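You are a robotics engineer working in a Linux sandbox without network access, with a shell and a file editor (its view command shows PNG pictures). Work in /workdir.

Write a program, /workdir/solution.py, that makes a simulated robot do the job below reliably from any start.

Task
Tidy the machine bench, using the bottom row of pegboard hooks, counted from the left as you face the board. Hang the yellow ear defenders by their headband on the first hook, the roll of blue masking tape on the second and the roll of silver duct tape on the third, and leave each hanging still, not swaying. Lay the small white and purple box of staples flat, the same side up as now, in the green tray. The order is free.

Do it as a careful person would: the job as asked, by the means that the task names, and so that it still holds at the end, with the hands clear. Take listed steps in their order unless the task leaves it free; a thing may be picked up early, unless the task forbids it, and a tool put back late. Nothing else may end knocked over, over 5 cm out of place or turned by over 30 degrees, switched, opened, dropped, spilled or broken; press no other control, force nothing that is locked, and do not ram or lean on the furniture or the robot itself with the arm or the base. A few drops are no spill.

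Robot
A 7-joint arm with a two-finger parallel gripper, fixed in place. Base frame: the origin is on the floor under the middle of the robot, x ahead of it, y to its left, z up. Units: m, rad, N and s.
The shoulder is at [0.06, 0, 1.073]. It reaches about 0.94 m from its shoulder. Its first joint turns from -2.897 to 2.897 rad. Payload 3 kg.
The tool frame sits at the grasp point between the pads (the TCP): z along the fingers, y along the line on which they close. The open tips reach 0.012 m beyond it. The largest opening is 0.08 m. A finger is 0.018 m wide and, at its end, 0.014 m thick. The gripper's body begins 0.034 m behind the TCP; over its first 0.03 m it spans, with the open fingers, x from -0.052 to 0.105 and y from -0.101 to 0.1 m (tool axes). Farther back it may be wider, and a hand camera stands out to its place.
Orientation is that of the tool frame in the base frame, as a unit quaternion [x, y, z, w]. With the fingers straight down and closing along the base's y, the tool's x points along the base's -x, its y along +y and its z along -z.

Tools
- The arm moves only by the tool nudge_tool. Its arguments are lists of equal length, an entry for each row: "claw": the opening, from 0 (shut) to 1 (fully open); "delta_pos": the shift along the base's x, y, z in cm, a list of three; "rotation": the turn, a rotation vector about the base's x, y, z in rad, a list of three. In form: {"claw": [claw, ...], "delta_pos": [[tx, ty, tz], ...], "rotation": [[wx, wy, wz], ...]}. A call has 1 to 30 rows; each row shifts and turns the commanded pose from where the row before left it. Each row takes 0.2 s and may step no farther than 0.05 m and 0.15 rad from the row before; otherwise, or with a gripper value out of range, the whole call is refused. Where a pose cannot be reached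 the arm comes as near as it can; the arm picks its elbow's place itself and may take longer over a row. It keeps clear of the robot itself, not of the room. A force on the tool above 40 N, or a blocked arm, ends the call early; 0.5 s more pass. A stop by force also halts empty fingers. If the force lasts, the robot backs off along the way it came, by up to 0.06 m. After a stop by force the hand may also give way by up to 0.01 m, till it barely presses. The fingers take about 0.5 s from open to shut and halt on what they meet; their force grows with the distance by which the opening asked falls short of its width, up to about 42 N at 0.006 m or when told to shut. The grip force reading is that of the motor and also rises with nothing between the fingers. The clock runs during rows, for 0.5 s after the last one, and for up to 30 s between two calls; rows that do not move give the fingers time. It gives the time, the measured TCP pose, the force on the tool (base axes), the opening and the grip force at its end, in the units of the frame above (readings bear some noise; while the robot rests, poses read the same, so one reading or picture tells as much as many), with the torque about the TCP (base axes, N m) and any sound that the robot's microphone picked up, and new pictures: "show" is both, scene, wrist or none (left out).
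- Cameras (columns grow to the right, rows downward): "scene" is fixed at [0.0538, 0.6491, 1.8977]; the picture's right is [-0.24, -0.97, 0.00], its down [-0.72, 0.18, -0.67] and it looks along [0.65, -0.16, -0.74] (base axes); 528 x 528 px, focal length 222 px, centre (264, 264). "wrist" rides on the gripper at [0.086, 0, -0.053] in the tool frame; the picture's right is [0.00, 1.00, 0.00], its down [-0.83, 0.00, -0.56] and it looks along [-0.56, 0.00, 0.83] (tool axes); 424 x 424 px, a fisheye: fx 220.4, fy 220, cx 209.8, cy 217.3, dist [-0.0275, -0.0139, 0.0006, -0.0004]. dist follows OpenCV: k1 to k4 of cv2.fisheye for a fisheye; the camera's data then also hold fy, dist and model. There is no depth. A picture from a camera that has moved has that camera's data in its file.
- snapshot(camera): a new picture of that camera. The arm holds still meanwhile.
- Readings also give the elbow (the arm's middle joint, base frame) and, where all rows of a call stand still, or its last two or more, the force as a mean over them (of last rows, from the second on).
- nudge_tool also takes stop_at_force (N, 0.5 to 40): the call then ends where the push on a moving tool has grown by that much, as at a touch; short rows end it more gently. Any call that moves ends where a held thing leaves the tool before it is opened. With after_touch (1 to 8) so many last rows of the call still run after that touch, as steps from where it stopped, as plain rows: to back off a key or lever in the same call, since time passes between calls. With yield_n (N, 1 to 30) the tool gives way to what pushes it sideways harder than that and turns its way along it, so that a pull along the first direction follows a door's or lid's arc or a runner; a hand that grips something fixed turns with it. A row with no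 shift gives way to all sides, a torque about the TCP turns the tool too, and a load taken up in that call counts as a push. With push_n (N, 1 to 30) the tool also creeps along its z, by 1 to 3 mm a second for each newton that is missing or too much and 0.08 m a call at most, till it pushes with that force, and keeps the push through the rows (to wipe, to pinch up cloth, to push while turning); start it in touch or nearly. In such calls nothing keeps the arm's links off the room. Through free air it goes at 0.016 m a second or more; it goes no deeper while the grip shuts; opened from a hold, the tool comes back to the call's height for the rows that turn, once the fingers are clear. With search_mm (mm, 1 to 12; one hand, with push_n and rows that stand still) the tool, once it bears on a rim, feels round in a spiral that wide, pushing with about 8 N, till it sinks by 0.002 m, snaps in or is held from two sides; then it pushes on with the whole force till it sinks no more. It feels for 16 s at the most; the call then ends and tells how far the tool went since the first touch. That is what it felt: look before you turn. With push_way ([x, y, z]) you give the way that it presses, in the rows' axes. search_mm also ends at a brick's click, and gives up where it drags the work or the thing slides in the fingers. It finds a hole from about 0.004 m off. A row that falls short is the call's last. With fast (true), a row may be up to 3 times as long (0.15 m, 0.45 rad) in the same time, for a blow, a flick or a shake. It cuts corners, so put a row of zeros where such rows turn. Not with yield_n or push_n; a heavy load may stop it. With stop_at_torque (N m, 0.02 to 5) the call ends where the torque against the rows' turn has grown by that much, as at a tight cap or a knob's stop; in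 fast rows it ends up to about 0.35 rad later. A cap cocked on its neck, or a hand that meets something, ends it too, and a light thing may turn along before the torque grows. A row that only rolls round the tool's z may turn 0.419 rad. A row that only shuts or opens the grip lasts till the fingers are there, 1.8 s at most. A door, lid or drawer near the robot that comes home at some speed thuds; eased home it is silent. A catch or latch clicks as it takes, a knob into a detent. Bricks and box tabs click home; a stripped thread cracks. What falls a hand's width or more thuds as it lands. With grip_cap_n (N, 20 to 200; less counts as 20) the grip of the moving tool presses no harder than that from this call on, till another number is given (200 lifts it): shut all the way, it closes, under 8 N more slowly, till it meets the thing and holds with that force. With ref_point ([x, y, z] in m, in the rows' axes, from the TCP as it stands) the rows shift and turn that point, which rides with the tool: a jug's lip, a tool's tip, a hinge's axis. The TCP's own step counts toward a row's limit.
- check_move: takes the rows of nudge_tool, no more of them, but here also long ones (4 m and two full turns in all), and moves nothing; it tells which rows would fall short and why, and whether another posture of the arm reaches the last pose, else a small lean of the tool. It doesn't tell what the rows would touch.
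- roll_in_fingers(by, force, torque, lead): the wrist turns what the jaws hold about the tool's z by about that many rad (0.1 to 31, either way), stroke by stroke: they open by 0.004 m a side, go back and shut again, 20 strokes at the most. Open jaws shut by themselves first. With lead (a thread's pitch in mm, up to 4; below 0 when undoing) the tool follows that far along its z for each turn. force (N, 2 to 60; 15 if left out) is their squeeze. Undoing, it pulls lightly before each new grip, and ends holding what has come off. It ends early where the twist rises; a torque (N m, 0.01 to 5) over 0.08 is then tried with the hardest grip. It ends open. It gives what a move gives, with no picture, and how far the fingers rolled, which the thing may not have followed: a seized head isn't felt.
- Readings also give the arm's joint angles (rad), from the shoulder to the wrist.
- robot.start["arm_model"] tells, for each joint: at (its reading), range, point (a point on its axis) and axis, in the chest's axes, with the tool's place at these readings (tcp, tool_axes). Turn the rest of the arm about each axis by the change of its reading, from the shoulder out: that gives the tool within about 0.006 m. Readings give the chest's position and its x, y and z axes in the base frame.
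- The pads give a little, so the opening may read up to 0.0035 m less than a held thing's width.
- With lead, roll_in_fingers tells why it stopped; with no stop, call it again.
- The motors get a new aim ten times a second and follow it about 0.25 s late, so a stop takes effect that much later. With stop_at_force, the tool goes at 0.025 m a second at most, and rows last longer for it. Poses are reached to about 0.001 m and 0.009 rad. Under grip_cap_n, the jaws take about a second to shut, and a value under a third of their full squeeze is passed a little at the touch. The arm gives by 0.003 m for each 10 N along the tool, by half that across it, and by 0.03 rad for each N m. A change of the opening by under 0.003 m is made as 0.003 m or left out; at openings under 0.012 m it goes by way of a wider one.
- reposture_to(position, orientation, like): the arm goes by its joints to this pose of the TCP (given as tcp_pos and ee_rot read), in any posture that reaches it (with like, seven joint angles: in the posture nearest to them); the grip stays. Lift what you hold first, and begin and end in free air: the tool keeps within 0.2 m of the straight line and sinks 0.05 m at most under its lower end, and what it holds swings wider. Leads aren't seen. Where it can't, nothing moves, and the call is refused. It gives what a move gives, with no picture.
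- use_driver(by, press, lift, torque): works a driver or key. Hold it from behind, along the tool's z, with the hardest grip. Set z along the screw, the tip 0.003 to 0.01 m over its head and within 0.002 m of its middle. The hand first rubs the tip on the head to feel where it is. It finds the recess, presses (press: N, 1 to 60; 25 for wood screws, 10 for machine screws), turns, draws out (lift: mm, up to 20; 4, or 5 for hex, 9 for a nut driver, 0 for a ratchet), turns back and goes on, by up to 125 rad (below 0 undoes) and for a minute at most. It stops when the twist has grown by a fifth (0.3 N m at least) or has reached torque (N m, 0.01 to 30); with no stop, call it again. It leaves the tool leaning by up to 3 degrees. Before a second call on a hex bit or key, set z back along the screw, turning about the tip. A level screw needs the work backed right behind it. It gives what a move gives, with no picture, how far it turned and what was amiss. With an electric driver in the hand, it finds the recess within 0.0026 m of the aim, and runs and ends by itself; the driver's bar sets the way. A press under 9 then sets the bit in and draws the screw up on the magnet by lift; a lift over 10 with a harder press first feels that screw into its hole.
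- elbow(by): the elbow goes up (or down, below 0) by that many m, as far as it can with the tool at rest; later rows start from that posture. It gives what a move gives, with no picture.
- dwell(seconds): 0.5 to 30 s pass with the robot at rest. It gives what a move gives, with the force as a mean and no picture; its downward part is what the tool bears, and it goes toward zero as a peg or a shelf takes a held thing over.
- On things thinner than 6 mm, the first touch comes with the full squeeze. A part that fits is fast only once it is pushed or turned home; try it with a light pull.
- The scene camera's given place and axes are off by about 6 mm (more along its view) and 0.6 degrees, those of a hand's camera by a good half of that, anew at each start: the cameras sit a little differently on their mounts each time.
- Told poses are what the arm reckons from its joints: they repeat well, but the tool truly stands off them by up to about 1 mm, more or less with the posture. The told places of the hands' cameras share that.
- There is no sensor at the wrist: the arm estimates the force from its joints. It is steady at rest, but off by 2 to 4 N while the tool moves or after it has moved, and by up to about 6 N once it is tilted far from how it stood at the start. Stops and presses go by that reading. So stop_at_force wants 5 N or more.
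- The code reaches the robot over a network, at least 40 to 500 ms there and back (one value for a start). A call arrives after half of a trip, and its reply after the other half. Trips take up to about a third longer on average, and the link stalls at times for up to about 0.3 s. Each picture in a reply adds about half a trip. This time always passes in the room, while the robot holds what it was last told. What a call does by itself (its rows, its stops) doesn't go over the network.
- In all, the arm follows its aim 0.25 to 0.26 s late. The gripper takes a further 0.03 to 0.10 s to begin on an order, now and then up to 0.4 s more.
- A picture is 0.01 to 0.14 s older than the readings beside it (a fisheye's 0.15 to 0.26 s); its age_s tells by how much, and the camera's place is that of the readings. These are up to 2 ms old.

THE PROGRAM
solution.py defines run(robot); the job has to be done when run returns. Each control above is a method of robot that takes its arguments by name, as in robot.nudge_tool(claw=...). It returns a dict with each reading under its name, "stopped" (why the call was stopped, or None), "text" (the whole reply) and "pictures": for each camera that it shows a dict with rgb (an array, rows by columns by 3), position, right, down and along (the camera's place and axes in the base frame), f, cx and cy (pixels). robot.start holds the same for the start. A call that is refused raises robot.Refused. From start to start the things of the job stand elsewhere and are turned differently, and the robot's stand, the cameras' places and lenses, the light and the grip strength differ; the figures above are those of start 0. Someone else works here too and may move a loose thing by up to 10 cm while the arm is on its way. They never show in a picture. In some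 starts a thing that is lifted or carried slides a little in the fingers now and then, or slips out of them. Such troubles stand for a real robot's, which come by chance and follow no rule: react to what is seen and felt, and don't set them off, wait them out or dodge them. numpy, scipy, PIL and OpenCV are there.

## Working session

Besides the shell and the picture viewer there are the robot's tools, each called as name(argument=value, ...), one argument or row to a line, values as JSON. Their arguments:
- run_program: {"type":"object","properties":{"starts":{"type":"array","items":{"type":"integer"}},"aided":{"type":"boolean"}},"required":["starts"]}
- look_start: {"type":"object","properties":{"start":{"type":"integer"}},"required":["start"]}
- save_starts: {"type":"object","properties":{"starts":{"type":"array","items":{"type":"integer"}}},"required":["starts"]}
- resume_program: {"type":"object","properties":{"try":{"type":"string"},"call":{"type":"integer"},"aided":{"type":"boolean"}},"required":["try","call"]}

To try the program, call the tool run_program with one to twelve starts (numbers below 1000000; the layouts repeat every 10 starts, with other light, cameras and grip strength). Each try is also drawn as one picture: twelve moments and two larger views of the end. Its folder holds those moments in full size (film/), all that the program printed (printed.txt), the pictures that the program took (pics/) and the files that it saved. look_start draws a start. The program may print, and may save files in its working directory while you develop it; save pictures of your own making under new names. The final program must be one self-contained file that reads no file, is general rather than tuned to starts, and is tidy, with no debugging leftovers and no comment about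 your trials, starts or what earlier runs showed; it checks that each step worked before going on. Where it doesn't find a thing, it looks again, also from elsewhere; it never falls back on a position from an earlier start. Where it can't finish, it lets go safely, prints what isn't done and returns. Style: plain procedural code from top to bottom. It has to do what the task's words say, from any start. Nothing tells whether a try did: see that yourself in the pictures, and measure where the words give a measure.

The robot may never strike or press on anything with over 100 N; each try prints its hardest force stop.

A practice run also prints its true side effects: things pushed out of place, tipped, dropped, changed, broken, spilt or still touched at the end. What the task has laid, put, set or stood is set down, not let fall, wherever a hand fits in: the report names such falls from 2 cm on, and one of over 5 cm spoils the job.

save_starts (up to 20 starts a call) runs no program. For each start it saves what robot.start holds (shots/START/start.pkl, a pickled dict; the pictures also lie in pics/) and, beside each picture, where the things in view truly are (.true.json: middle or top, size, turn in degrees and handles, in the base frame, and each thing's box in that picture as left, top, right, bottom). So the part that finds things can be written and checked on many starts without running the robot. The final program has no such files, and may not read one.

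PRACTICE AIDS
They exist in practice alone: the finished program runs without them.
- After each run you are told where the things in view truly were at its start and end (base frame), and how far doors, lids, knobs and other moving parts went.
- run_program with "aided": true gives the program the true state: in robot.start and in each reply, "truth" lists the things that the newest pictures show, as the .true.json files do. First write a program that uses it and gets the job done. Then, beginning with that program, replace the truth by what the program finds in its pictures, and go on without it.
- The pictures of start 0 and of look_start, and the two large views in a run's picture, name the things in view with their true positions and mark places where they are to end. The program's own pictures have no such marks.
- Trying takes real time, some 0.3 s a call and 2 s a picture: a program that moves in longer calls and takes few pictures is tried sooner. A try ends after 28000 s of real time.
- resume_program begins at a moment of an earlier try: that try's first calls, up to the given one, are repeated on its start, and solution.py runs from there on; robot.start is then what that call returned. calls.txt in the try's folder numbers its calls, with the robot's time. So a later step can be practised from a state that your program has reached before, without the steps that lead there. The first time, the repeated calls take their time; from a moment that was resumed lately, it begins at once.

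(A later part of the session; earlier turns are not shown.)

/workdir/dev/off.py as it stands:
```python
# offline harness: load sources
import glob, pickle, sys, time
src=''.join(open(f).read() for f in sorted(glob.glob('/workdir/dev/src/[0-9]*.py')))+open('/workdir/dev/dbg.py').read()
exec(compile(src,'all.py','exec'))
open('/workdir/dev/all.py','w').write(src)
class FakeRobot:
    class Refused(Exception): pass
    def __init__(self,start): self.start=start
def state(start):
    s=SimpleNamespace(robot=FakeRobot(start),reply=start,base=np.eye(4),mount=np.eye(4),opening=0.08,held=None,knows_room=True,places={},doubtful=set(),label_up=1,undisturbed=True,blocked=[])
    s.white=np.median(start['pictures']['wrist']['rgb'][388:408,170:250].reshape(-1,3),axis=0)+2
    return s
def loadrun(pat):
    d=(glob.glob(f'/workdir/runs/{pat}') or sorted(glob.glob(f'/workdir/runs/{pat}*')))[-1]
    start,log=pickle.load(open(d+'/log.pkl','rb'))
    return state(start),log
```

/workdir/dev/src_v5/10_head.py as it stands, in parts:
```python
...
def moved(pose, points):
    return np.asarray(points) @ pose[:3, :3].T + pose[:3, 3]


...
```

run_program(
  starts=[100,101,102,103,104,105,106,107,108,109],
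)

```text
start 100: the program ran to its end; ended at 276 s after 121 calls; force stops 0; side effects: none; picture: runs/025_start100/film.png
truly, at the start (base frame, m): ear defenders middle [0.629, 0.322, 0.921], turned 141.0 degrees; bottom left pegboard hook top [0.36, 0.81, 1.503], turned -45.0 degrees; masking tape middle [0.383, 0.39, 0.892], turned 108.0 degrees; bottom second pegboard hook top [0.551, 0.642, 1.502], turned -45.0 degrees; duct tape middle [0.351, 0.17, 0.904], turned 33.0 degrees; bottom third pegboard hook top [0.701, 0.468, 1.503], turned -45.0 degrees; staple box middle [0.499, 0.197, 0.892], turned 133.0 degrees; offcuts tray inside top [0.573, -0.021, 0.928], turned 135.0 degrees; borer quill middle [0.746, 0.011, 1.114], slid to -0.0 (shut 0.0, open 0.05); borer spindle middle [0.746, 0.011, 1.018], turned to 0.0 degrees (shut 0.0, open 360.0); offcuts tray middle [0.573, -0.021, 0.96], turned 135.0 degrees; masking tape middle [0.899, 0.307, 1.465], turned 124.0 degrees; putty jar middle [0.624, 0.535, 1.335], turned -44.0 degrees
truly, at the end (base frame, m): ear defenders middle [0.351, 0.807, 1.418], turned -50.0 degrees; bottom left pegboard hook top [0.36, 0.81, 1.503], turned -45.0 degrees; masking tape middle [0.551, 0.641, 1.465], turned -46.0 degrees; bottom second pegboard hook top [0.551, 0.642, 1.502], turned -45.0 degrees; duct tape middle [0.701, 0.469, 1.466], turned 132.0 degrees; bottom third pegboard hook top [0.701, 0.468, 1.503], turned -45.0 degrees; staple box middle [0.577, 0.008, 0.94], turned -118.0 degrees; offcuts tray inside top [0.572, -0.022, 0.928], turned 135.0 degrees; putty jar middle [0.509, 0.649, 1.335], turned -51.0 degrees; putty jar middle [0.566, 0.592, 1.335], turned -49.0 degrees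; putty jar middle [0.449, 0.708, 1.335], turned -46.0 degrees; putty jar middle [0.624, 0.535, 1.335], turned -44.0 degrees; masking tape middle [0.647, 0.558, 1.669], turned 124.0 degrees; masking tape middle [0.379, 0.829, 1.668], turned 125.0 degrees
truly, parts that move: borer quill slides from 0 (shut) to 50 (open) mm: -0 at the start, -0 to -0 on the way, -0 at the end; borer spindle turns from 0 (shut) to 360 (open) degrees: 0 at the start, 0 to 0 on the way, 0 at the end; borer switch turns from -24 (shut) to 24 (open) degrees: -24 at the start, -24 to -24 on the way, -24 at the end; borer feed lever turns from 0 (shut) to 60 (open) degrees: -0 at the start, -0 to -0 on the way, -0 at the end; nailer contact tip slides from 0 (shut) to 6 (open) mm: -0 at the start, -0 to -0 on the way, -0 at the end; nailer trigger slides from 0 (shut) to 8 (open) mm: -0 at the start, -0 to -0 on the way, -0 at the end
All is done.

start 101: the program ran to its end; ended at 271 s after 123 calls; force stops 0; side effects: none; picture: runs/025_start101/film.png
truly, at the start (base frame, m): ear defenders middle [0.723, -0.243, 0.921], turned 35.0 degrees; bottom left pegboard hook top [0.877, 0.268, 1.503], turned -90.0 degrees; masking tape middle [0.455, -0.027, 0.892], turned -56.0 degrees; bottom second pegboard hook top [0.893, 0.014, 1.502], turned -90.0 degrees; duct tape middle [0.396, -0.196, 0.904], turned -16.0 degrees; bottom third pegboard hook top [0.877, -0.214, 1.503], turned -90.0 degrees; staple box middle [0.62, 0.027, 0.892], turned 85.0 degrees; offcuts tray inside top [0.44, -0.47, 0.928], turned 90.0 degrees; putty jar middle [0.869, -0.032, 1.335], turned -94.0 degrees; putty jar middle [0.869, -0.113, 1.335], turned -89.0 degrees; putty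 jar middle [0.868, 0.049, 1.335], turned -96.0 degrees; putty jar middle [0.868, 0.134, 1.335], turned -91.0 degrees
truly, at the end (base frame, m): ear defenders middle [0.866, 0.267, 1.419], turned -82.0 degrees; bottom left pegboard hook top [0.877, 0.268, 1.503], turned -90.0 degrees; masking tape middle [0.896, 0.014, 1.463], turned 88.0 degrees; bottom second pegboard hook top [0.893, 0.014, 1.502], turned -90.0 degrees; duct tape middle [0.878, -0.214, 1.466], turned 80.0 degrees; bottom third pegboard hook top [0.877, -0.214, 1.503], turned -90.0 degrees; staple box middle [0.429, -0.453, 0.94], turned 17.0 degrees; offcuts tray inside top [0.44, -0.47, 0.928], turned 90.0 degrees; putty jar middle [0.868, 0.049, 1.335], turned -96.0 degrees; putty jar middle [0.869, -0.032, 1.335], turned -94.0 degrees; putty jar middle [0.868, 0.134, 1.335], turned -91.0 degrees; putty jar middle [0.869, -0.113, 1.335], turned -89.0 degrees; masking tape middle [0.903, -0.113, 1.669], turned 79.0 degrees; masking tape middle [0.904, 0.268, 1.668], turned 80.0 degrees
truly, parts that move: borer switch turns from -24 (shut) to 24 (open) degrees: -24 at the start, -24 to -24 on the way, -24 at the end; borer quill slides from 0 (shut) to 50 (open) mm: -0 at the start, -0 to -0 on the way, -0 at the end; borer spindle turns from 0 (shut) to 360 (open) degrees: 0 at the start, 0 to 0 on the way, 0 at the end; nailer contact tip slides from 0 (shut) to 6 (open) mm: -0 at the start, -0 to -0 on the way, -0 at the end; nailer trigger slides from 0 (shut) to 8 (open) mm: -0 at the start, -0 to -0 on the way, -0 at the end; borer feed lever turns from 0 (shut) to 60 (open) degrees: -0 at the start, -0 to -0 on the way, -0 at the end
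All is done.

start 102: the program ran to its end; ended at 256 s after 115 calls; force stops 0; side effects: none; picture: runs/025_start102/film.png
truly, at the start (base frame, m): ear defenders middle [0.516, 0.332, 0.921], turned 45.0 degrees; bottom left pegboard hook top [0.324, 0.845, 1.503], turned -45.0 degrees; masking tape middle [0.233, 0.378, 0.892], turned 72.0 degrees; bottom second pegboard hook top [0.516, 0.677, 1.502], turned -45.0 degrees; duct tape middle [0.301, 0.12, 0.904], turned -157.0 degrees; bottom third pegboard hook top [0.665, 0.504, 1.503], turned -45.0 degrees; staple box middle [0.378, 0.277, 0.892], turned -13.0 degrees; offcuts tray inside top [0.537, 0.014, 0.928], turned 135.0 degrees; borer feed lever middle [0.721, -0.062, 1.324], turned to -0.0 degrees (shut 0.0, open 60.0); borer quill middle [0.711, 0.046, 1.114], slid to -0.0 (shut 0.0, open 0.05); borer spindle middle [0.711, 0.046, 1.018], turned to 0.0 degrees (shut 0.0, open 360.0); offcuts tray middle [0.537, 0.014, 0.96], turned 135.0 degrees
truly, at the end (base frame, m): ear defenders middle [0.318, 0.845, 1.418], turned -49.0 degrees; bottom left pegboard hook top [0.324, 0.845, 1.503], turned -45.0 degrees; masking tape middle [0.515, 0.677, 1.465], turned 145.0 degrees; bottom second pegboard hook top [0.516, 0.677, 1.502], turned -45.0 degrees; duct tape middle [0.666, 0.504, 1.465], turned 142.0 degrees; bottom third pegboard hook top [0.665, 0.504, 1.503], turned -45.0 degrees; putty jar middle [0.473, 0.684, 1.335], turned -51.0 degrees; putty jar middle [0.531, 0.627, 1.335], turned -49.0 degrees; putty jar middle [0.413, 0.744, 1.335], turned -46.0 degrees; putty jar middle [0.588, 0.57, 1.335], turned -44.0 degrees; masking tape middle [0.612, 0.594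, 1.669], turned 124.0 degrees; masking tape middle [0.343, 0.864, 1.668], turned 125.0 degrees
truly, parts that move: borer feed lever turns from 0 (shut) to 60 (open) degrees: -0 at the start, -0 to -0 on the way, -0 at the end; borer quill slides from 0 (shut) to 50 (open) mm: -0 at the start, -0 to -0 on the way, -0 at the end; borer spindle turns from 0 (shut) to 360 (open) degrees: 0 at the start, 0 to 0 on the way, 0 at the end; borer switch turns from -24 (shut) to 24 (open) degrees: -24 at the start, -24 to -24 on the way, -24 at the end; nailer contact tip slides from 0 (shut) to 6 (open) mm: -0 at the start, -0 to -0 on the way, -0 at the end; nailer trigger slides from 0 (shut) to 8 (open) mm: -0 at the start, -0 to -0 on the way, -0 at the end
All is done.

start 103: the program ran to its end; ended at 304 s after 123 calls; force stops 0; side effects: none; picture: runs/025_start103/film.png
truly, at the start (base frame, m): ear defenders middle [0.59, 0.27, 0.921], turned -116.0 degrees; bottom left pegboard hook top [0.36, 0.81, 1.503], turned -45.0 degrees; masking tape middle [0.231, 0.293, 0.892], turned 16.0 degrees; bottom second pegboard hook top [0.551, 0.642, 1.502], turned -45.0 degrees; duct tape middle [0.353, 0.162, 0.904], turned -144.0 degrees; bottom third pegboard hook top [0.701, 0.468, 1.503], turned -45.0 degrees; staple box middle [0.359, 0.452, 0.892], turned -90.0 degrees; offcuts tray inside top [0.573, -0.021, 0.928], turned 135.0 degrees; borer switch middle [0.704, -0.032, 1.236], turned to -24.0 degrees (shut -24.0, open 24.0); borer feed lever middle [0.756, -0.097, 1.324], turned to -0.0 degrees (shut 0.0, open 60.0); borer quill middle [0.746, 0.011, 1.114], slid to -0.0 (shut 0.0, open 0.05); borer spindle middle [0.746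, 0.011, 1.018], turned to 0.0 degrees (shut 0.0, open 360.0); offcuts tray middle [0.573, -0.021, 0.96], turned 135.0 degrees
truly, at the end (base frame, m): ear defenders middle [0.355, 0.804, 1.419], turned -36.0 degrees; bottom left pegboard hook top [0.36, 0.81, 1.503], turned -45.0 degrees; masking tape middle [0.551, 0.643, 1.465], turned 134.0 degrees; bottom second pegboard hook top [0.551, 0.642, 1.502], turned -45.0 degrees; duct tape middle [0.701, 0.469, 1.466], turned -47.0 degrees; bottom third pegboard hook top [0.701, 0.468, 1.503], turned -45.0 degrees; staple box middle [0.567, 0.001, 0.94], turned -135.0 degrees; offcuts tray inside top [0.573, -0.021, 0.928], turned 135.0 degrees; putty jar middle [0.509, 0.649, 1.335], turned -51.0 degrees; putty jar middle [0.566, 0.592, 1.335], turned -49.0 degrees; putty jar middle [0.449, 0.708, 1.335], turned -46.0 degrees; putty jar middle [0.624, 0.535, 1.335], turned -44.0 degrees; masking tape middle [0.647, 0.558, 1.669], turned 124.0 degrees; masking tape middle [0.379, 0.829, 1.668], turned 125.0 degrees
truly, parts that move: borer switch turns from -24 (shut) to 24 (open) degrees: -24 at the start, -24 to -24 on the way, -24 at the end; borer feed lever turns from 0 (shut) to 60 (open) degrees: -0 at the start, -0 to -0 on the way, -0 at the end; borer quill slides from 0 (shut) to 50 (open) mm: -0 at the start, -0 to -0 on the way, -0 at the end; borer spindle turns from 0 (shut) to 360 (open) degrees: 0 at the start, 0 to 0 on the way, 0 at the end; nailer contact tip slides from 0 (shut) to 6 (open) mm: -0 at the start, -0 to -0 on the way, -0 at the end; nailer trigger slides from 0 (shut) to 8 (open) mm: -0 at the start, -0 to -0 on the way, -0 at the end
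All is done.

start 104: the program ran to its end; ended at 330 s after 149 calls; force stops 0; side effects: none; picture: runs/025_start104/film.png
truly, at the start (base frame, m): ear defenders middle [0.661, -0.095, 0.921], turned 82.0 degrees; bottom left pegboard hook top [0.827, 0.418, 1.503], turned -90.0 degrees; masking tape middle [0.331, 0.151, 0.892], turned 11.0 degrees; bottom second pegboard hook top [0.843, 0.164, 1.502], turned -90.0 degrees; duct tape middle [0.414, -0.065, 0.904], turned 55.0 degrees; bottom third pegboard hook top [0.827, -0.064, 1.503], turned -90.0 degrees; staple box middle [0.8, 0.073, 0.892], turned 170.0 degrees; offcuts tray inside top [0.39, -0.32, 0.928], turned 90.0 degrees; putty jar middle [0.819, 0.037, 1.335], turned -89.0 degrees; putty jar middle [0.819, 0.118, 1.335], turned -94.0 degrees; putty jar middle [0.818, 0.199, 1.335], turned -96.0 degrees
truly, at the end (base frame, m): ear defenders middle [0.815, 0.421, 1.418], turned -89.0 degrees; bottom left pegboard hook top [0.827, 0.418, 1.503], turned -90.0 degrees; masking tape middle [0.844, 0.164, 1.465], turned 91.0 degrees; bottom second pegboard hook top [0.843, 0.164, 1.502], turned -90.0 degrees; duct tape middle [0.827, -0.064, 1.465], turned 88.0 degrees; bottom third pegboard hook top [0.827, -0.064, 1.503], turned -90.0 degrees; staple box middle [0.414, -0.303, 0.94], turned -162.0 degrees; offcuts tray inside top [0.39, -0.32, 0.928], turned 90.0 degrees; putty jar middle [0.818, 0.199, 1.335], turned -96.0 degrees; putty jar middle [0.819, 0.118, 1.335], turned -94.0 degrees; putty jar middle [0.818, 0.284, 1.335], turned -91.0 degrees; putty jar middle [0.819, 0.037, 1.335], turned -89.0 degrees; masking tape middle [0.853, 0.037, 1.669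], turned 79.0 degrees; masking tape middle [0.854, 0.418, 1.668], turned 80.0 degrees
truly, parts that move: borer switch turns from -24 (shut) to 24 (open) degrees: -24 at the start, -24 to -24 on the way, -24 at the end; borer quill slides from 0 (shut) to 50 (open) mm: -0 at the start, -0 to -0 on the way, -0 at the end; borer spindle turns from 0 (shut) to 360 (open) degrees: 0 at the start, 0 to 0 on the way, 0 at the end; nailer contact tip slides from 0 (shut) to 6 (open) mm: -0 at the start, -0 to -0 on the way, -0 at the end; nailer trigger slides from 0 (shut) to 8 (open) mm: -0 at the start, -0 to -0 on the way, -0 at the end; borer feed lever turns from 0 (shut) to 60 (open) degrees: -0 at the start, -0 to -0 on the way, -0 at the end
Trouble: the duct tape slipped out of the fingers.
All is done.

start 105: the program ran to its end; ended at 305 s after 134 calls; force stops 0; side effects: none; picture: runs/025_start105/film.png
truly, at the start (base frame, m): ear defenders middle [0.613, 0.433, 0.921], turned -12.0 degrees; bottom left pegboard hook top [0.36, 0.81, 1.503], turned -45.0 degrees; masking tape middle [0.205, 0.288, 0.892], turned -9.0 degrees; bottom second pegboard hook top [0.551, 0.642, 1.502], turned -45.0 degrees; duct tape middle [0.371, 0.199, 0.904], turned 39.0 degrees; bottom third pegboard hook top [0.701, 0.468, 1.503], turned -45.0 degrees; staple box middle [0.375, 0.445, 0.892], turned -37.0 degrees; offcuts tray inside top [0.573, -0.021, 0.928], turned 135.0 degrees; borer switch middle [0.704, -0.032, 1.236], turned to -24.0 degrees (shut -24.0, open 24.0); borer feed lever middle [0.756, -0.097, 1.324], turned to -0.0 degrees (shut 0.0, open 60.0); borer quill middle [0.746, 0.011, 1.114], slid to -0.0 (shut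 0.0, open 0.05); borer spindle middle [0.746, 0.011, 1.018], turned to 0.0 degrees (shut 0.0, open 360.0); offcuts tray middle [0.573, -0.021, 0.96], turned 135.0 degrees
truly, at the end (base frame, m): ear defenders middle [0.352, 0.802, 1.419], turned -37.0 degrees; bottom left pegboard hook top [0.36, 0.81, 1.503], turned -45.0 degrees; masking tape middle [0.551, 0.642, 1.465], turned 132.0 degrees; bottom second pegboard hook top [0.551, 0.642, 1.502], turned -45.0 degrees; duct tape middle [0.702, 0.47, 1.466], turned 128.0 degrees; bottom third pegboard hook top [0.701, 0.468, 1.503], turned -45.0 degrees; putty jar middle [0.509, 0.649, 1.335], turned -51.0 degrees; putty jar middle [0.566, 0.592, 1.335], turned -49.0 degrees; putty jar middle [0.449, 0.708, 1.335], turned -46.0 degrees; putty jar middle [0.624, 0.535, 1.335], turned -44.0 degrees; masking tape middle [0.647, 0.558, 1.669], turned 124.0 degrees; masking tape middle [0.379, 0.829, 1.668], turned 125.0 degrees
truly, parts that move: borer switch turns from -24 (shut) to 24 (open) degrees: -24 at the start, -24 to -24 on the way, -24 at the end; borer feed lever turns from 0 (shut) to 60 (open) degrees: -0 at the start, -0 to -0 on the way, -0 at the end; borer quill slides from 0 (shut) to 50 (open) mm: -0 at the start, -0 to -0 on the way, -0 at the end; borer spindle turns from 0 (shut) to 360 (open) degrees: 0 at the start, 0 to 0 on the way, 0 at the end; nailer contact tip slides from 0 (shut) to 6 (open) mm: -0 at the start, -0 to -0 on the way, -0 at the end; nailer trigger slides from 0 (shut) to 8 (open) mm: -0 at the start, -0 to -0 on the way, -0 at the end
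All is done.

start 106: the program ran to its end; ended at 329 s after 144 calls; force stops 0; side effects: none; picture: runs/025_start106/film.png
truly, at the start (base frame, m): ear defenders middle [0.595, 0.44, 0.921], turned 6.0 degrees; bottom left pegboard hook top [0.36, 0.81, 1.503], turned -45.0 degrees; masking tape middle [0.175, 0.248, 0.892], turned -103.0 degrees; bottom second pegboard hook top [0.551, 0.642, 1.502], turned -45.0 degrees; duct tape middle [0.355, 0.186, 0.904], turned 45.0 degrees; bottom third pegboard hook top [0.701, 0.468, 1.503], turned -45.0 degrees; staple box middle [0.447, 0.264, 0.892], turned -31.0 degrees; offcuts tray inside top [0.573, -0.021, 0.928], turned 135.0 degrees; borer quill middle [0.746, 0.011, 1.114], slid to -0.0 (shut 0.0, open 0.05); borer feed lever middle [0.756, -0.097, 1.324], turned to -0.0 degrees (shut 0.0, open 60.0); borer spindle middle [0.746, 0.011, 1.018], turned to 0.0 degrees (shut 0.0, open 360.0); offcuts tray middle [0.573, -0.021, 0.96], turned 135.0 degrees; masking tape middle [0.899, 0.307, 1.465], turned 124.0 degrees; putty jar middle [0.624, 0.535, 1.335], turned -44.0 degrees
truly, at the end (base frame, m): ear defenders middle [0.35, 0.8, 1.419], turned -45.0 degrees; bottom left pegboard hook top [0.36, 0.81, 1.503], turned -45.0 degrees; masking tape middle [0.552, 0.643, 1.464], turned -43.0 degrees; bottom second pegboard hook top [0.551, 0.642, 1.502], turned -45.0 degrees; duct tape middle [0.701, 0.469, 1.466], turned 132.0 degrees; bottom third pegboard hook top [0.701, 0.468, 1.503], turned -45.0 degrees; putty jar middle [0.509, 0.649, 1.335], turned -51.0 degrees; putty jar middle [0.566, 0.592, 1.335], turned -49.0 degrees; putty jar middle [0.449, 0.708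, 1.335], turned -46.0 degrees; putty jar middle [0.624, 0.535, 1.335], turned -44.0 degrees; masking tape middle [0.647, 0.558, 1.669], turned 124.0 degrees; masking tape middle [0.379, 0.829, 1.668], turned 125.0 degrees
truly, parts that move: borer quill slides from 0 (shut) to 50 (open) mm: -0 at the start, -0 to -0 on the way, -0 at the end; borer feed lever turns from 0 (shut) to 60 (open) degrees: -0 at the start, -0 to -0 on the way, -0 at the end; borer spindle turns from 0 (shut) to 360 (open) degrees: 0 at the start, 0 to 0 on the way, 0 at the end; borer switch turns from -24 (shut) to 24 (open) degrees: -24 at the start, -24 to -24 on the way, -24 at the end; nailer contact tip slides from 0 (shut) to 6 (open) mm: -0 at the start, -0 to -0 on the way, -0 at the end; nailer trigger slides from 0 (shut) to 8 (open) mm: -0 at the start, -0 to -0 on the way, -0 at the end
Trouble: the ear defenders slipped out of the fingers.
All is done.

start 107: the program ran to its end; ended at 308 s after 117 calls; force stops 0; side effects: none; picture: runs/025_start107/film.png
truly, at the start (base frame, m): ear defenders middle [0.578, 0.308, 0.921], turned 46.0 degrees; bottom left pegboard hook top [0.36, 0.81, 1.503], turned -45.0 degrees; masking tape middle [0.177, 0.268, 0.892], turned -67.0 degrees; bottom second pegboard hook top [0.551, 0.642, 1.502], turned -45.0 degrees; duct tape middle [0.291, 0.117, 0.904], turned -171.0 degrees; bottom third pegboard hook top [0.701, 0.468, 1.503], turned -45.0 degrees; staple box middle [0.253, 0.569, 0.892], turned -57.0 degrees; offcuts tray inside top [0.573, -0.021, 0.928], turned 135.0 degrees; borer switch middle [0.704, -0.032, 1.236], turned to -24.0 degrees (shut -24.0, open 24.0); borer feed lever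 middle [0.756, -0.097, 1.324], turned to -0.0 degrees (shut 0.0, open 60.0); borer quill middle [0.746, 0.011, 1.114], slid to -0.0 (shut 0.0, open 0.05); borer spindle middle [0.746, 0.011, 1.018], turned to 0.0 degrees (shut 0.0, open 360.0); offcuts tray middle [0.573, -0.021, 0.96], turned 135.0 degrees
truly, at the end (base frame, m): ear defenders middle [0.356, 0.806, 1.419], turned -33.0 degrees; bottom left pegboard hook top [0.36, 0.81, 1.503], turned -45.0 degrees; masking tape middle [0.552, 0.644, 1.465], turned -35.0 degrees; bottom second pegboard hook top [0.551, 0.642, 1.502], turned -45.0 degrees; duct tape middle [0.703, 0.47, 1.465], turned -50.0 degrees; bottom third pegboard hook top [0.701, 0.468, 1.503], turned -45.0 degrees; putty jar middle [0.509, 0.649, 1.335], turned -51.0 degrees; putty jar middle [0.566, 0.592, 1.335], turned -49.0 degrees; putty jar middle [0.449, 0.708, 1.335], turned -46.0 degrees; putty jar middle [0.624, 0.535, 1.335], turned -44.0 degrees; masking tape middle [0.647, 0.558, 1.669], turned 124.0 degrees; masking tape middle [0.379, 0.829, 1.668], turned 125.0 degrees
truly, parts that move: borer switch turns from -24 (shut) to 24 (open) degrees: -24 at the start, -24 to -24 on the way, -24 at the end; borer feed lever turns from 0 (shut) to 60 (open) degrees: -0 at the start, -0 to -0 on the way, -0 at the end; borer quill slides from 0 (shut) to 50 (open) mm: -0 at the start, -0 to -0 on the way, -0 at the end; borer spindle turns from 0 (shut) to 360 (open) degrees: 0 at the start, 0 to 0 on the way, 0 at the end; nailer contact tip slides from 0 (shut) to 6 (open) mm: -0 at the start, -0 to -0 on the way, -0 at the end; nailer trigger slides from 0 (shut) to 8 (open) mm: -0 at the start, -0 to -0 on the way, -0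 at the end
All is done.

start 108: the program ran to its end; ended at 362 s after 165 calls; force stops 0; side effects: none; picture: runs/025_start108/film.png
truly, at the start (base frame, m): ear defenders middle [0.618, 0.322, 0.921], turned 126.0 degrees; bottom left pegboard hook top [0.36, 0.81, 1.503], turned -45.0 degrees; masking tape middle [0.25, 0.345, 0.892], turned 31.0 degrees; bottom second pegboard hook top [0.551, 0.642, 1.502], turned -45.0 degrees; duct tape middle [0.364, 0.221, 0.904], turned 148.0 degrees; bottom third pegboard hook top [0.701, 0.468, 1.503], turned -45.0 degrees; staple box middle [0.287, 0.601, 0.892], turned -29.0 degrees; offcuts tray inside top [0.573, -0.021, 0.928], turned 135.0 degrees; borer switch middle [0.704, -0.032, 1.236], turned to -24.0 degrees (shut -24.0, open 24.0); borer feed lever middle [0.756, -0.097, 1.324], turned to -0.0 degrees (shut 0.0, open 60.0); borer quill middle [0.746, 0.011, 1.114], slid to -0.0 (shut 0.0, open 0.05); borer spindle middle [0.746, 0.011, 1.018], turned to 0.0 degrees (shut 0.0, open 360.0); offcuts tray middle [0.573, -0.021, 0.96], turned 135.0 degrees
truly, at the end (base frame, m): ear defenders middle [0.357, 0.815, 1.418], turned -46.0 degrees; bottom left pegboard hook top [0.36, 0.81, 1.503], turned -45.0 degrees; masking tape middle [0.552, 0.643, 1.464], turned 137.0 degrees; bottom second pegboard hook top [0.551, 0.642, 1.502], turned -45.0 degrees; duct tape middle [0.702, 0.469, 1.465], turned 137.0 degrees; bottom third pegboard hook top [0.701, 0.468, 1.503], turned -45.0 degrees; putty jar middle [0.509, 0.649, 1.335], turned -51.0 degrees; putty jar middle [0.566, 0.592, 1.335], turned -49.0 degrees; putty jar middle [0.449, 0.708, 1.335], turned -46.0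 degrees; putty jar middle [0.624, 0.535, 1.335], turned -44.0 degrees; masking tape middle [0.647, 0.558, 1.669], turned 124.0 degrees; masking tape middle [0.379, 0.829, 1.668], turned 125.0 degrees
truly, parts that move: borer switch turns from -24 (shut) to 24 (open) degrees: -24 at the start, -24 to -24 on the way, -24 at the end; borer feed lever turns from 0 (shut) to 60 (open) degrees: -0 at the start, -0 to -0 on the way, -0 at the end; borer quill slides from 0 (shut) to 50 (open) mm: -0 at the start, -0 to -0 on the way, -0 at the end; borer spindle turns from 0 (shut) to 360 (open) degrees: 0 at the start, 0 to 0 on the way, 0 at the end; nailer contact tip slides from 0 (shut) to 6 (open) mm: -0 at the start, -0 to -0 on the way, -0 at the end; nailer trigger slides from 0 (shut) to 8 (open) mm: -0 at the start, -0 to -0 on the way, -0 at the end
Trouble: the duct tape slipped out of the fingers.
Trouble: the duct tape slipped out of the fingers.
All is done.

start 109: the program ran to its end; ended at 314 s after 141 calls; force stops 0; side effects: none; picture: runs/025_start109/film.png
truly, at the start (base frame, m): ear defenders middle [0.681, -0.077, 0.921], turned -67.0 degrees; bottom left pegboard hook top [0.827, 0.418, 1.503], turned -90.0 degrees; masking tape middle [0.327, 0.128, 0.892], turned 122.0 degrees; bottom second pegboard hook top [0.843, 0.164, 1.502], turned -90.0 degrees; duct tape middle [0.315, -0.058, 0.904], turned -31.0 degrees; bottom third pegboard hook top [0.827, -0.064, 1.503], turned -90.0 degrees; staple box middle [0.577, 0.28, 0.892], turned -86.0 degrees; offcuts tray inside top [0.39, -0.32, 0.928], turned 90.0 degrees; putty jar middle [0.819, 0.037, 1.335], turned -89.0 degrees; putty jar middle [0.819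, 0.118, 1.335], turned -94.0 degrees; putty jar middle [0.818, 0.199, 1.335], turned -96.0 degrees; putty jar middle [0.818, 0.284, 1.335], turned -91.0 degrees
truly, at the end (base frame, m): ear defenders middle [0.819, 0.423, 1.418], turned -96.0 degrees; bottom left pegboard hook top [0.827, 0.418, 1.503], turned -90.0 degrees; masking tape middle [0.844, 0.164, 1.465], turned -100.0 degrees; bottom second pegboard hook top [0.843, 0.164, 1.502], turned -90.0 degrees; duct tape middle [0.828, -0.065, 1.465], turned 9.0 degrees; bottom third pegboard hook top [0.827, -0.064, 1.503], turned -90.0 degrees; staple box middle [0.414, -0.301, 0.94], turned 180.0 degrees; offcuts tray inside top [0.39, -0.32, 0.928], turned 90.0 degrees; putty jar middle [0.818, 0.199, 1.335], turned -96.0 degrees; putty jar middle [0.819, 0.118, 1.335], turned -94.0 degrees; putty jar middle [0.818, 0.284, 1.335], turned -91.0 degrees; putty jar middle [0.819, 0.037, 1.335], turned -89.0 degrees; masking tape middle [0.853, 0.037, 1.669], turned 79.0 degrees; masking tape middle [0.854, 0.418, 1.668], turned 80.0 degrees
truly, parts that move: borer switch turns from -24 (shut) to 24 (open) degrees: -24 at the start, -24 to -24 on the way, -24 at the end; borer quill slides from 0 (shut) to 50 (open) mm: -0 at the start, -0 to -0 on the way, -0 at the end; borer spindle turns from 0 (shut) to 360 (open) degrees: 0 at the start, 0 to 0 on the way, 0 at the end; nailer contact tip slides from 0 (shut) to 6 (open) mm: -0 at the start, -0 to -0 on the way, -0 at the end; nailer trigger slides from 0 (shut) to 8 (open) mm: -0 at the start, -0 to -0 on the way, -0 at the end; borer feed lever turns from 0 (shut) to 60 (open) degrees: -0 at the start, -0 to -0 on the way, -0 at the end
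Trouble: the duct tape slipped out of the fingers.
All is done.
```

```bash
cd /workdir; ls runs/025_start102/pics | tail -8; ls runs/025_start102/film; cat > dev/endbox.py <<'EOF'
# montage per run: first sight of the box (survey), the box in the tray, the hooks at the end
import glob, sys, cv2, numpy as np
rows=[]
for d in sorted(glob.glob('/workdir/runs/'+sys.argv[1])):
    p=sorted(glob.glob(d+'/pics/*wrist.png'))
    a=cv2.imread(p[-4])[40:330,67:357]; b=cv2.imread(p[-1])[60:350,67:357]
    im=np.vstack([a,b]); cv2.putText(im,d.split('start')[-1],(4,22),0,0.7,(0,0,255),2); rows.append(im)
while len(rows)%5: rows.append(0*rows[0])
cv2.imwrite('/workdir/dev/z.png',np.vstack([np.hstack(rows[i:i+5]) for i in range(0,len(rows),5)]))
EOF
python dev/endbox.py '025_*'
```

```text
137_wrist.json
137_wrist.png
140_wrist.json
140_wrist.png
141_wrist.json
141_wrist.png
142_wrist.json
142_wrist.png
00_0s.png
01_17s.png
02_30s.png
03_56s.png
04_77s.png
05_92s.png
06_127s.png
07_143s.png
08_169s.png
09_204s.png
10_229s.png
11_256s.png
```

View /workdir/dev/z.png

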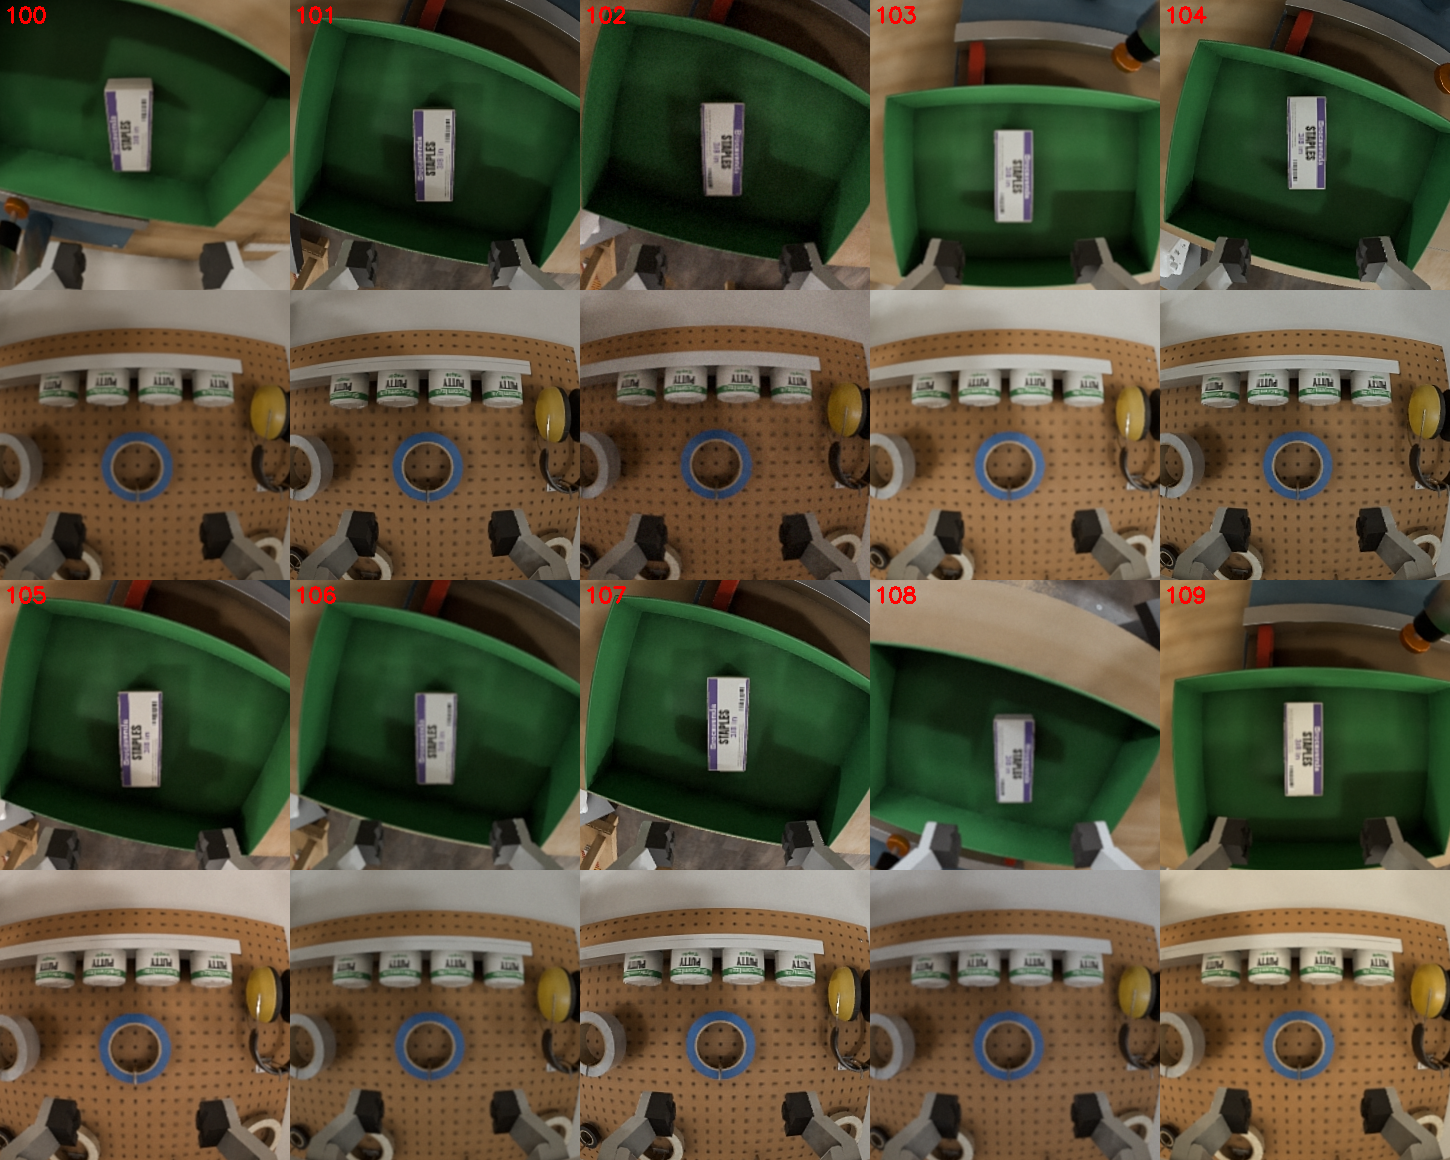

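View /workdir/runs/025_start108/film.png

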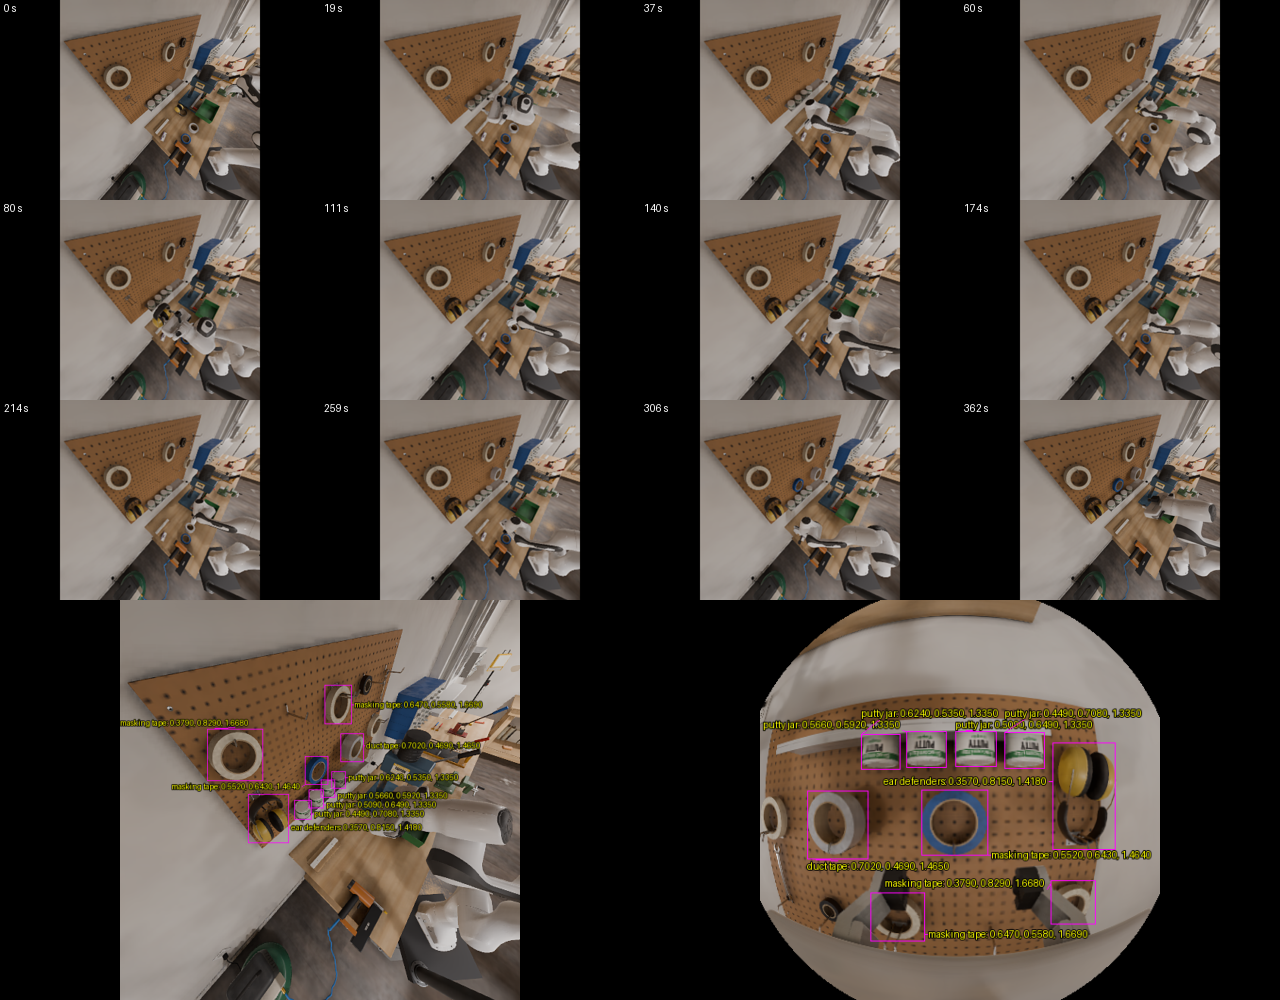

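```bash
cd /workdir/dev; cat > t50.py <<'EOF'
from tr import *
for d in sorted(glob.glob('/workdir/runs/021_*')):
    s,log=loadrun(d.split('/')[-1])
    out=[]
    for nm in ('ear defenders','masking tape','duct tape'):
        v=[]
        for r in [r for r in log if r.get('pictures')][-3:]:
            for t in r.get('truth',[]):
                if t['name']==nm and 'centre' in t and 1.4<t['centre'][2]<1.5 and moved(log[-1]['base'],t['centre'])[1]>-0.6: v.append([*t['centre'],t.get('turn',t.get('yaw',0)),t['tilt']])
        out.append((nm,len(v),np.ptp(v,axis=0).round(4).tolist()))
    print(d[-8:],out)
print(t)
EOF
python t50.py
```

```text
_start60 [('ear defenders', 3, [0.0, 0.0, 0.0, 0.0, 0.0]), ('masking tape', 3, [0.0, 0.0, 0.0, 0.0, 0.0]), ('duct tape', 3, [0.0, 0.0, 0.0, 0.0, 0.0])]
_start61 [('ear defenders', 3, [0.0, 0.0, 0.0, 0.0, 0.0]), ('masking tape', 3, [0.0, 0.0, 0.0, 0.0, 0.0]), ('duct tape', 3, [0.0, 0.0, 0.0, 0.0, 0.0])]
_start62 [('ear defenders', 3, [0.0, 0.0, 0.0, 0.0, 0.0]), ('masking tape', 3, [0.0, 0.0, 0.0, 0.0, 0.0]), ('duct tape', 3, [0.0, 0.0, 0.0, 0.0, 0.0])]
_start63 [('ear defenders', 3, [0.0, 0.0, 0.0, 0.0, 0.0]), ('masking tape', 3, [0.0, 0.0, 0.0, 0.0, 0.0]), ('duct tape', 3, [0.0, 0.0, 0.0, 0.0, 0.0])]
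_start64 [('ear defenders', 3, [0.0, 0.0, 0.0, 0.0, 0.0]), ('masking tape', 3, [0.0, 0.0, 0.0, 0.0, 0.0]), ('duct tape', 3, [0.0, 0.0, 0.0, 0.0, 0.0])]
_start65 [('ear defenders', 3, [0.0, 0.0, 0.0, 0.0, 0.0]), ('masking tape', 3, [0.0, 0.0, 0.0, 0.0, 0.0]), ('duct tape', 3, [0.0, 0.0, 0.0, 0.0, 0.0])]
_start66 [('ear defenders', 3, [0.0, 0.0, 0.0, 0.0, 0.0]), ('masking tape', 3, [0.0, 0.0, 0.0, 0.0, 0.0]), ('duct tape', 3, [0.0, 0.0, 0.0, 0.0, 0.0])]
_start67 [('ear defenders', 3, [0.0, 0.0, 0.0, 0.0, 0.0]), ('masking tape', 3, [0.0, 0.0, 0.0, 0.0, 0.0]), ('duct tape', 3, [0.0, 0.0, 0.0, 0.0, 0.0])]
_start68 [('ear defenders', 3, [0.0, 0.0, 0.0, 0.0, 0.0]), ('masking tape', 3, [0.0, 0.0, 0.0, 0.0, 0.0]), ('duct tape', 3, [0.0, 0.0, 0.0, 0.0, 0.0])]
_start69 [('ear defenders', 3, [0.0, 0.0, 0.0, 0.0, 0.0]), ('masking tape', 3, [0.0, 0.0, 0.0, 0.0, 0.0]), ('duct tape', 3, [0.0, 0.0, 0.0, 0.0, 0.0])]
{'name': 'masking tape', 'centre': [0.854, 0.418, 1.668], 'size': [0.112, 0.112, 0.025], 'yaw': 80.0, 'tilt': 93, 'foot_top_z': [1.598, 1.737]}
```

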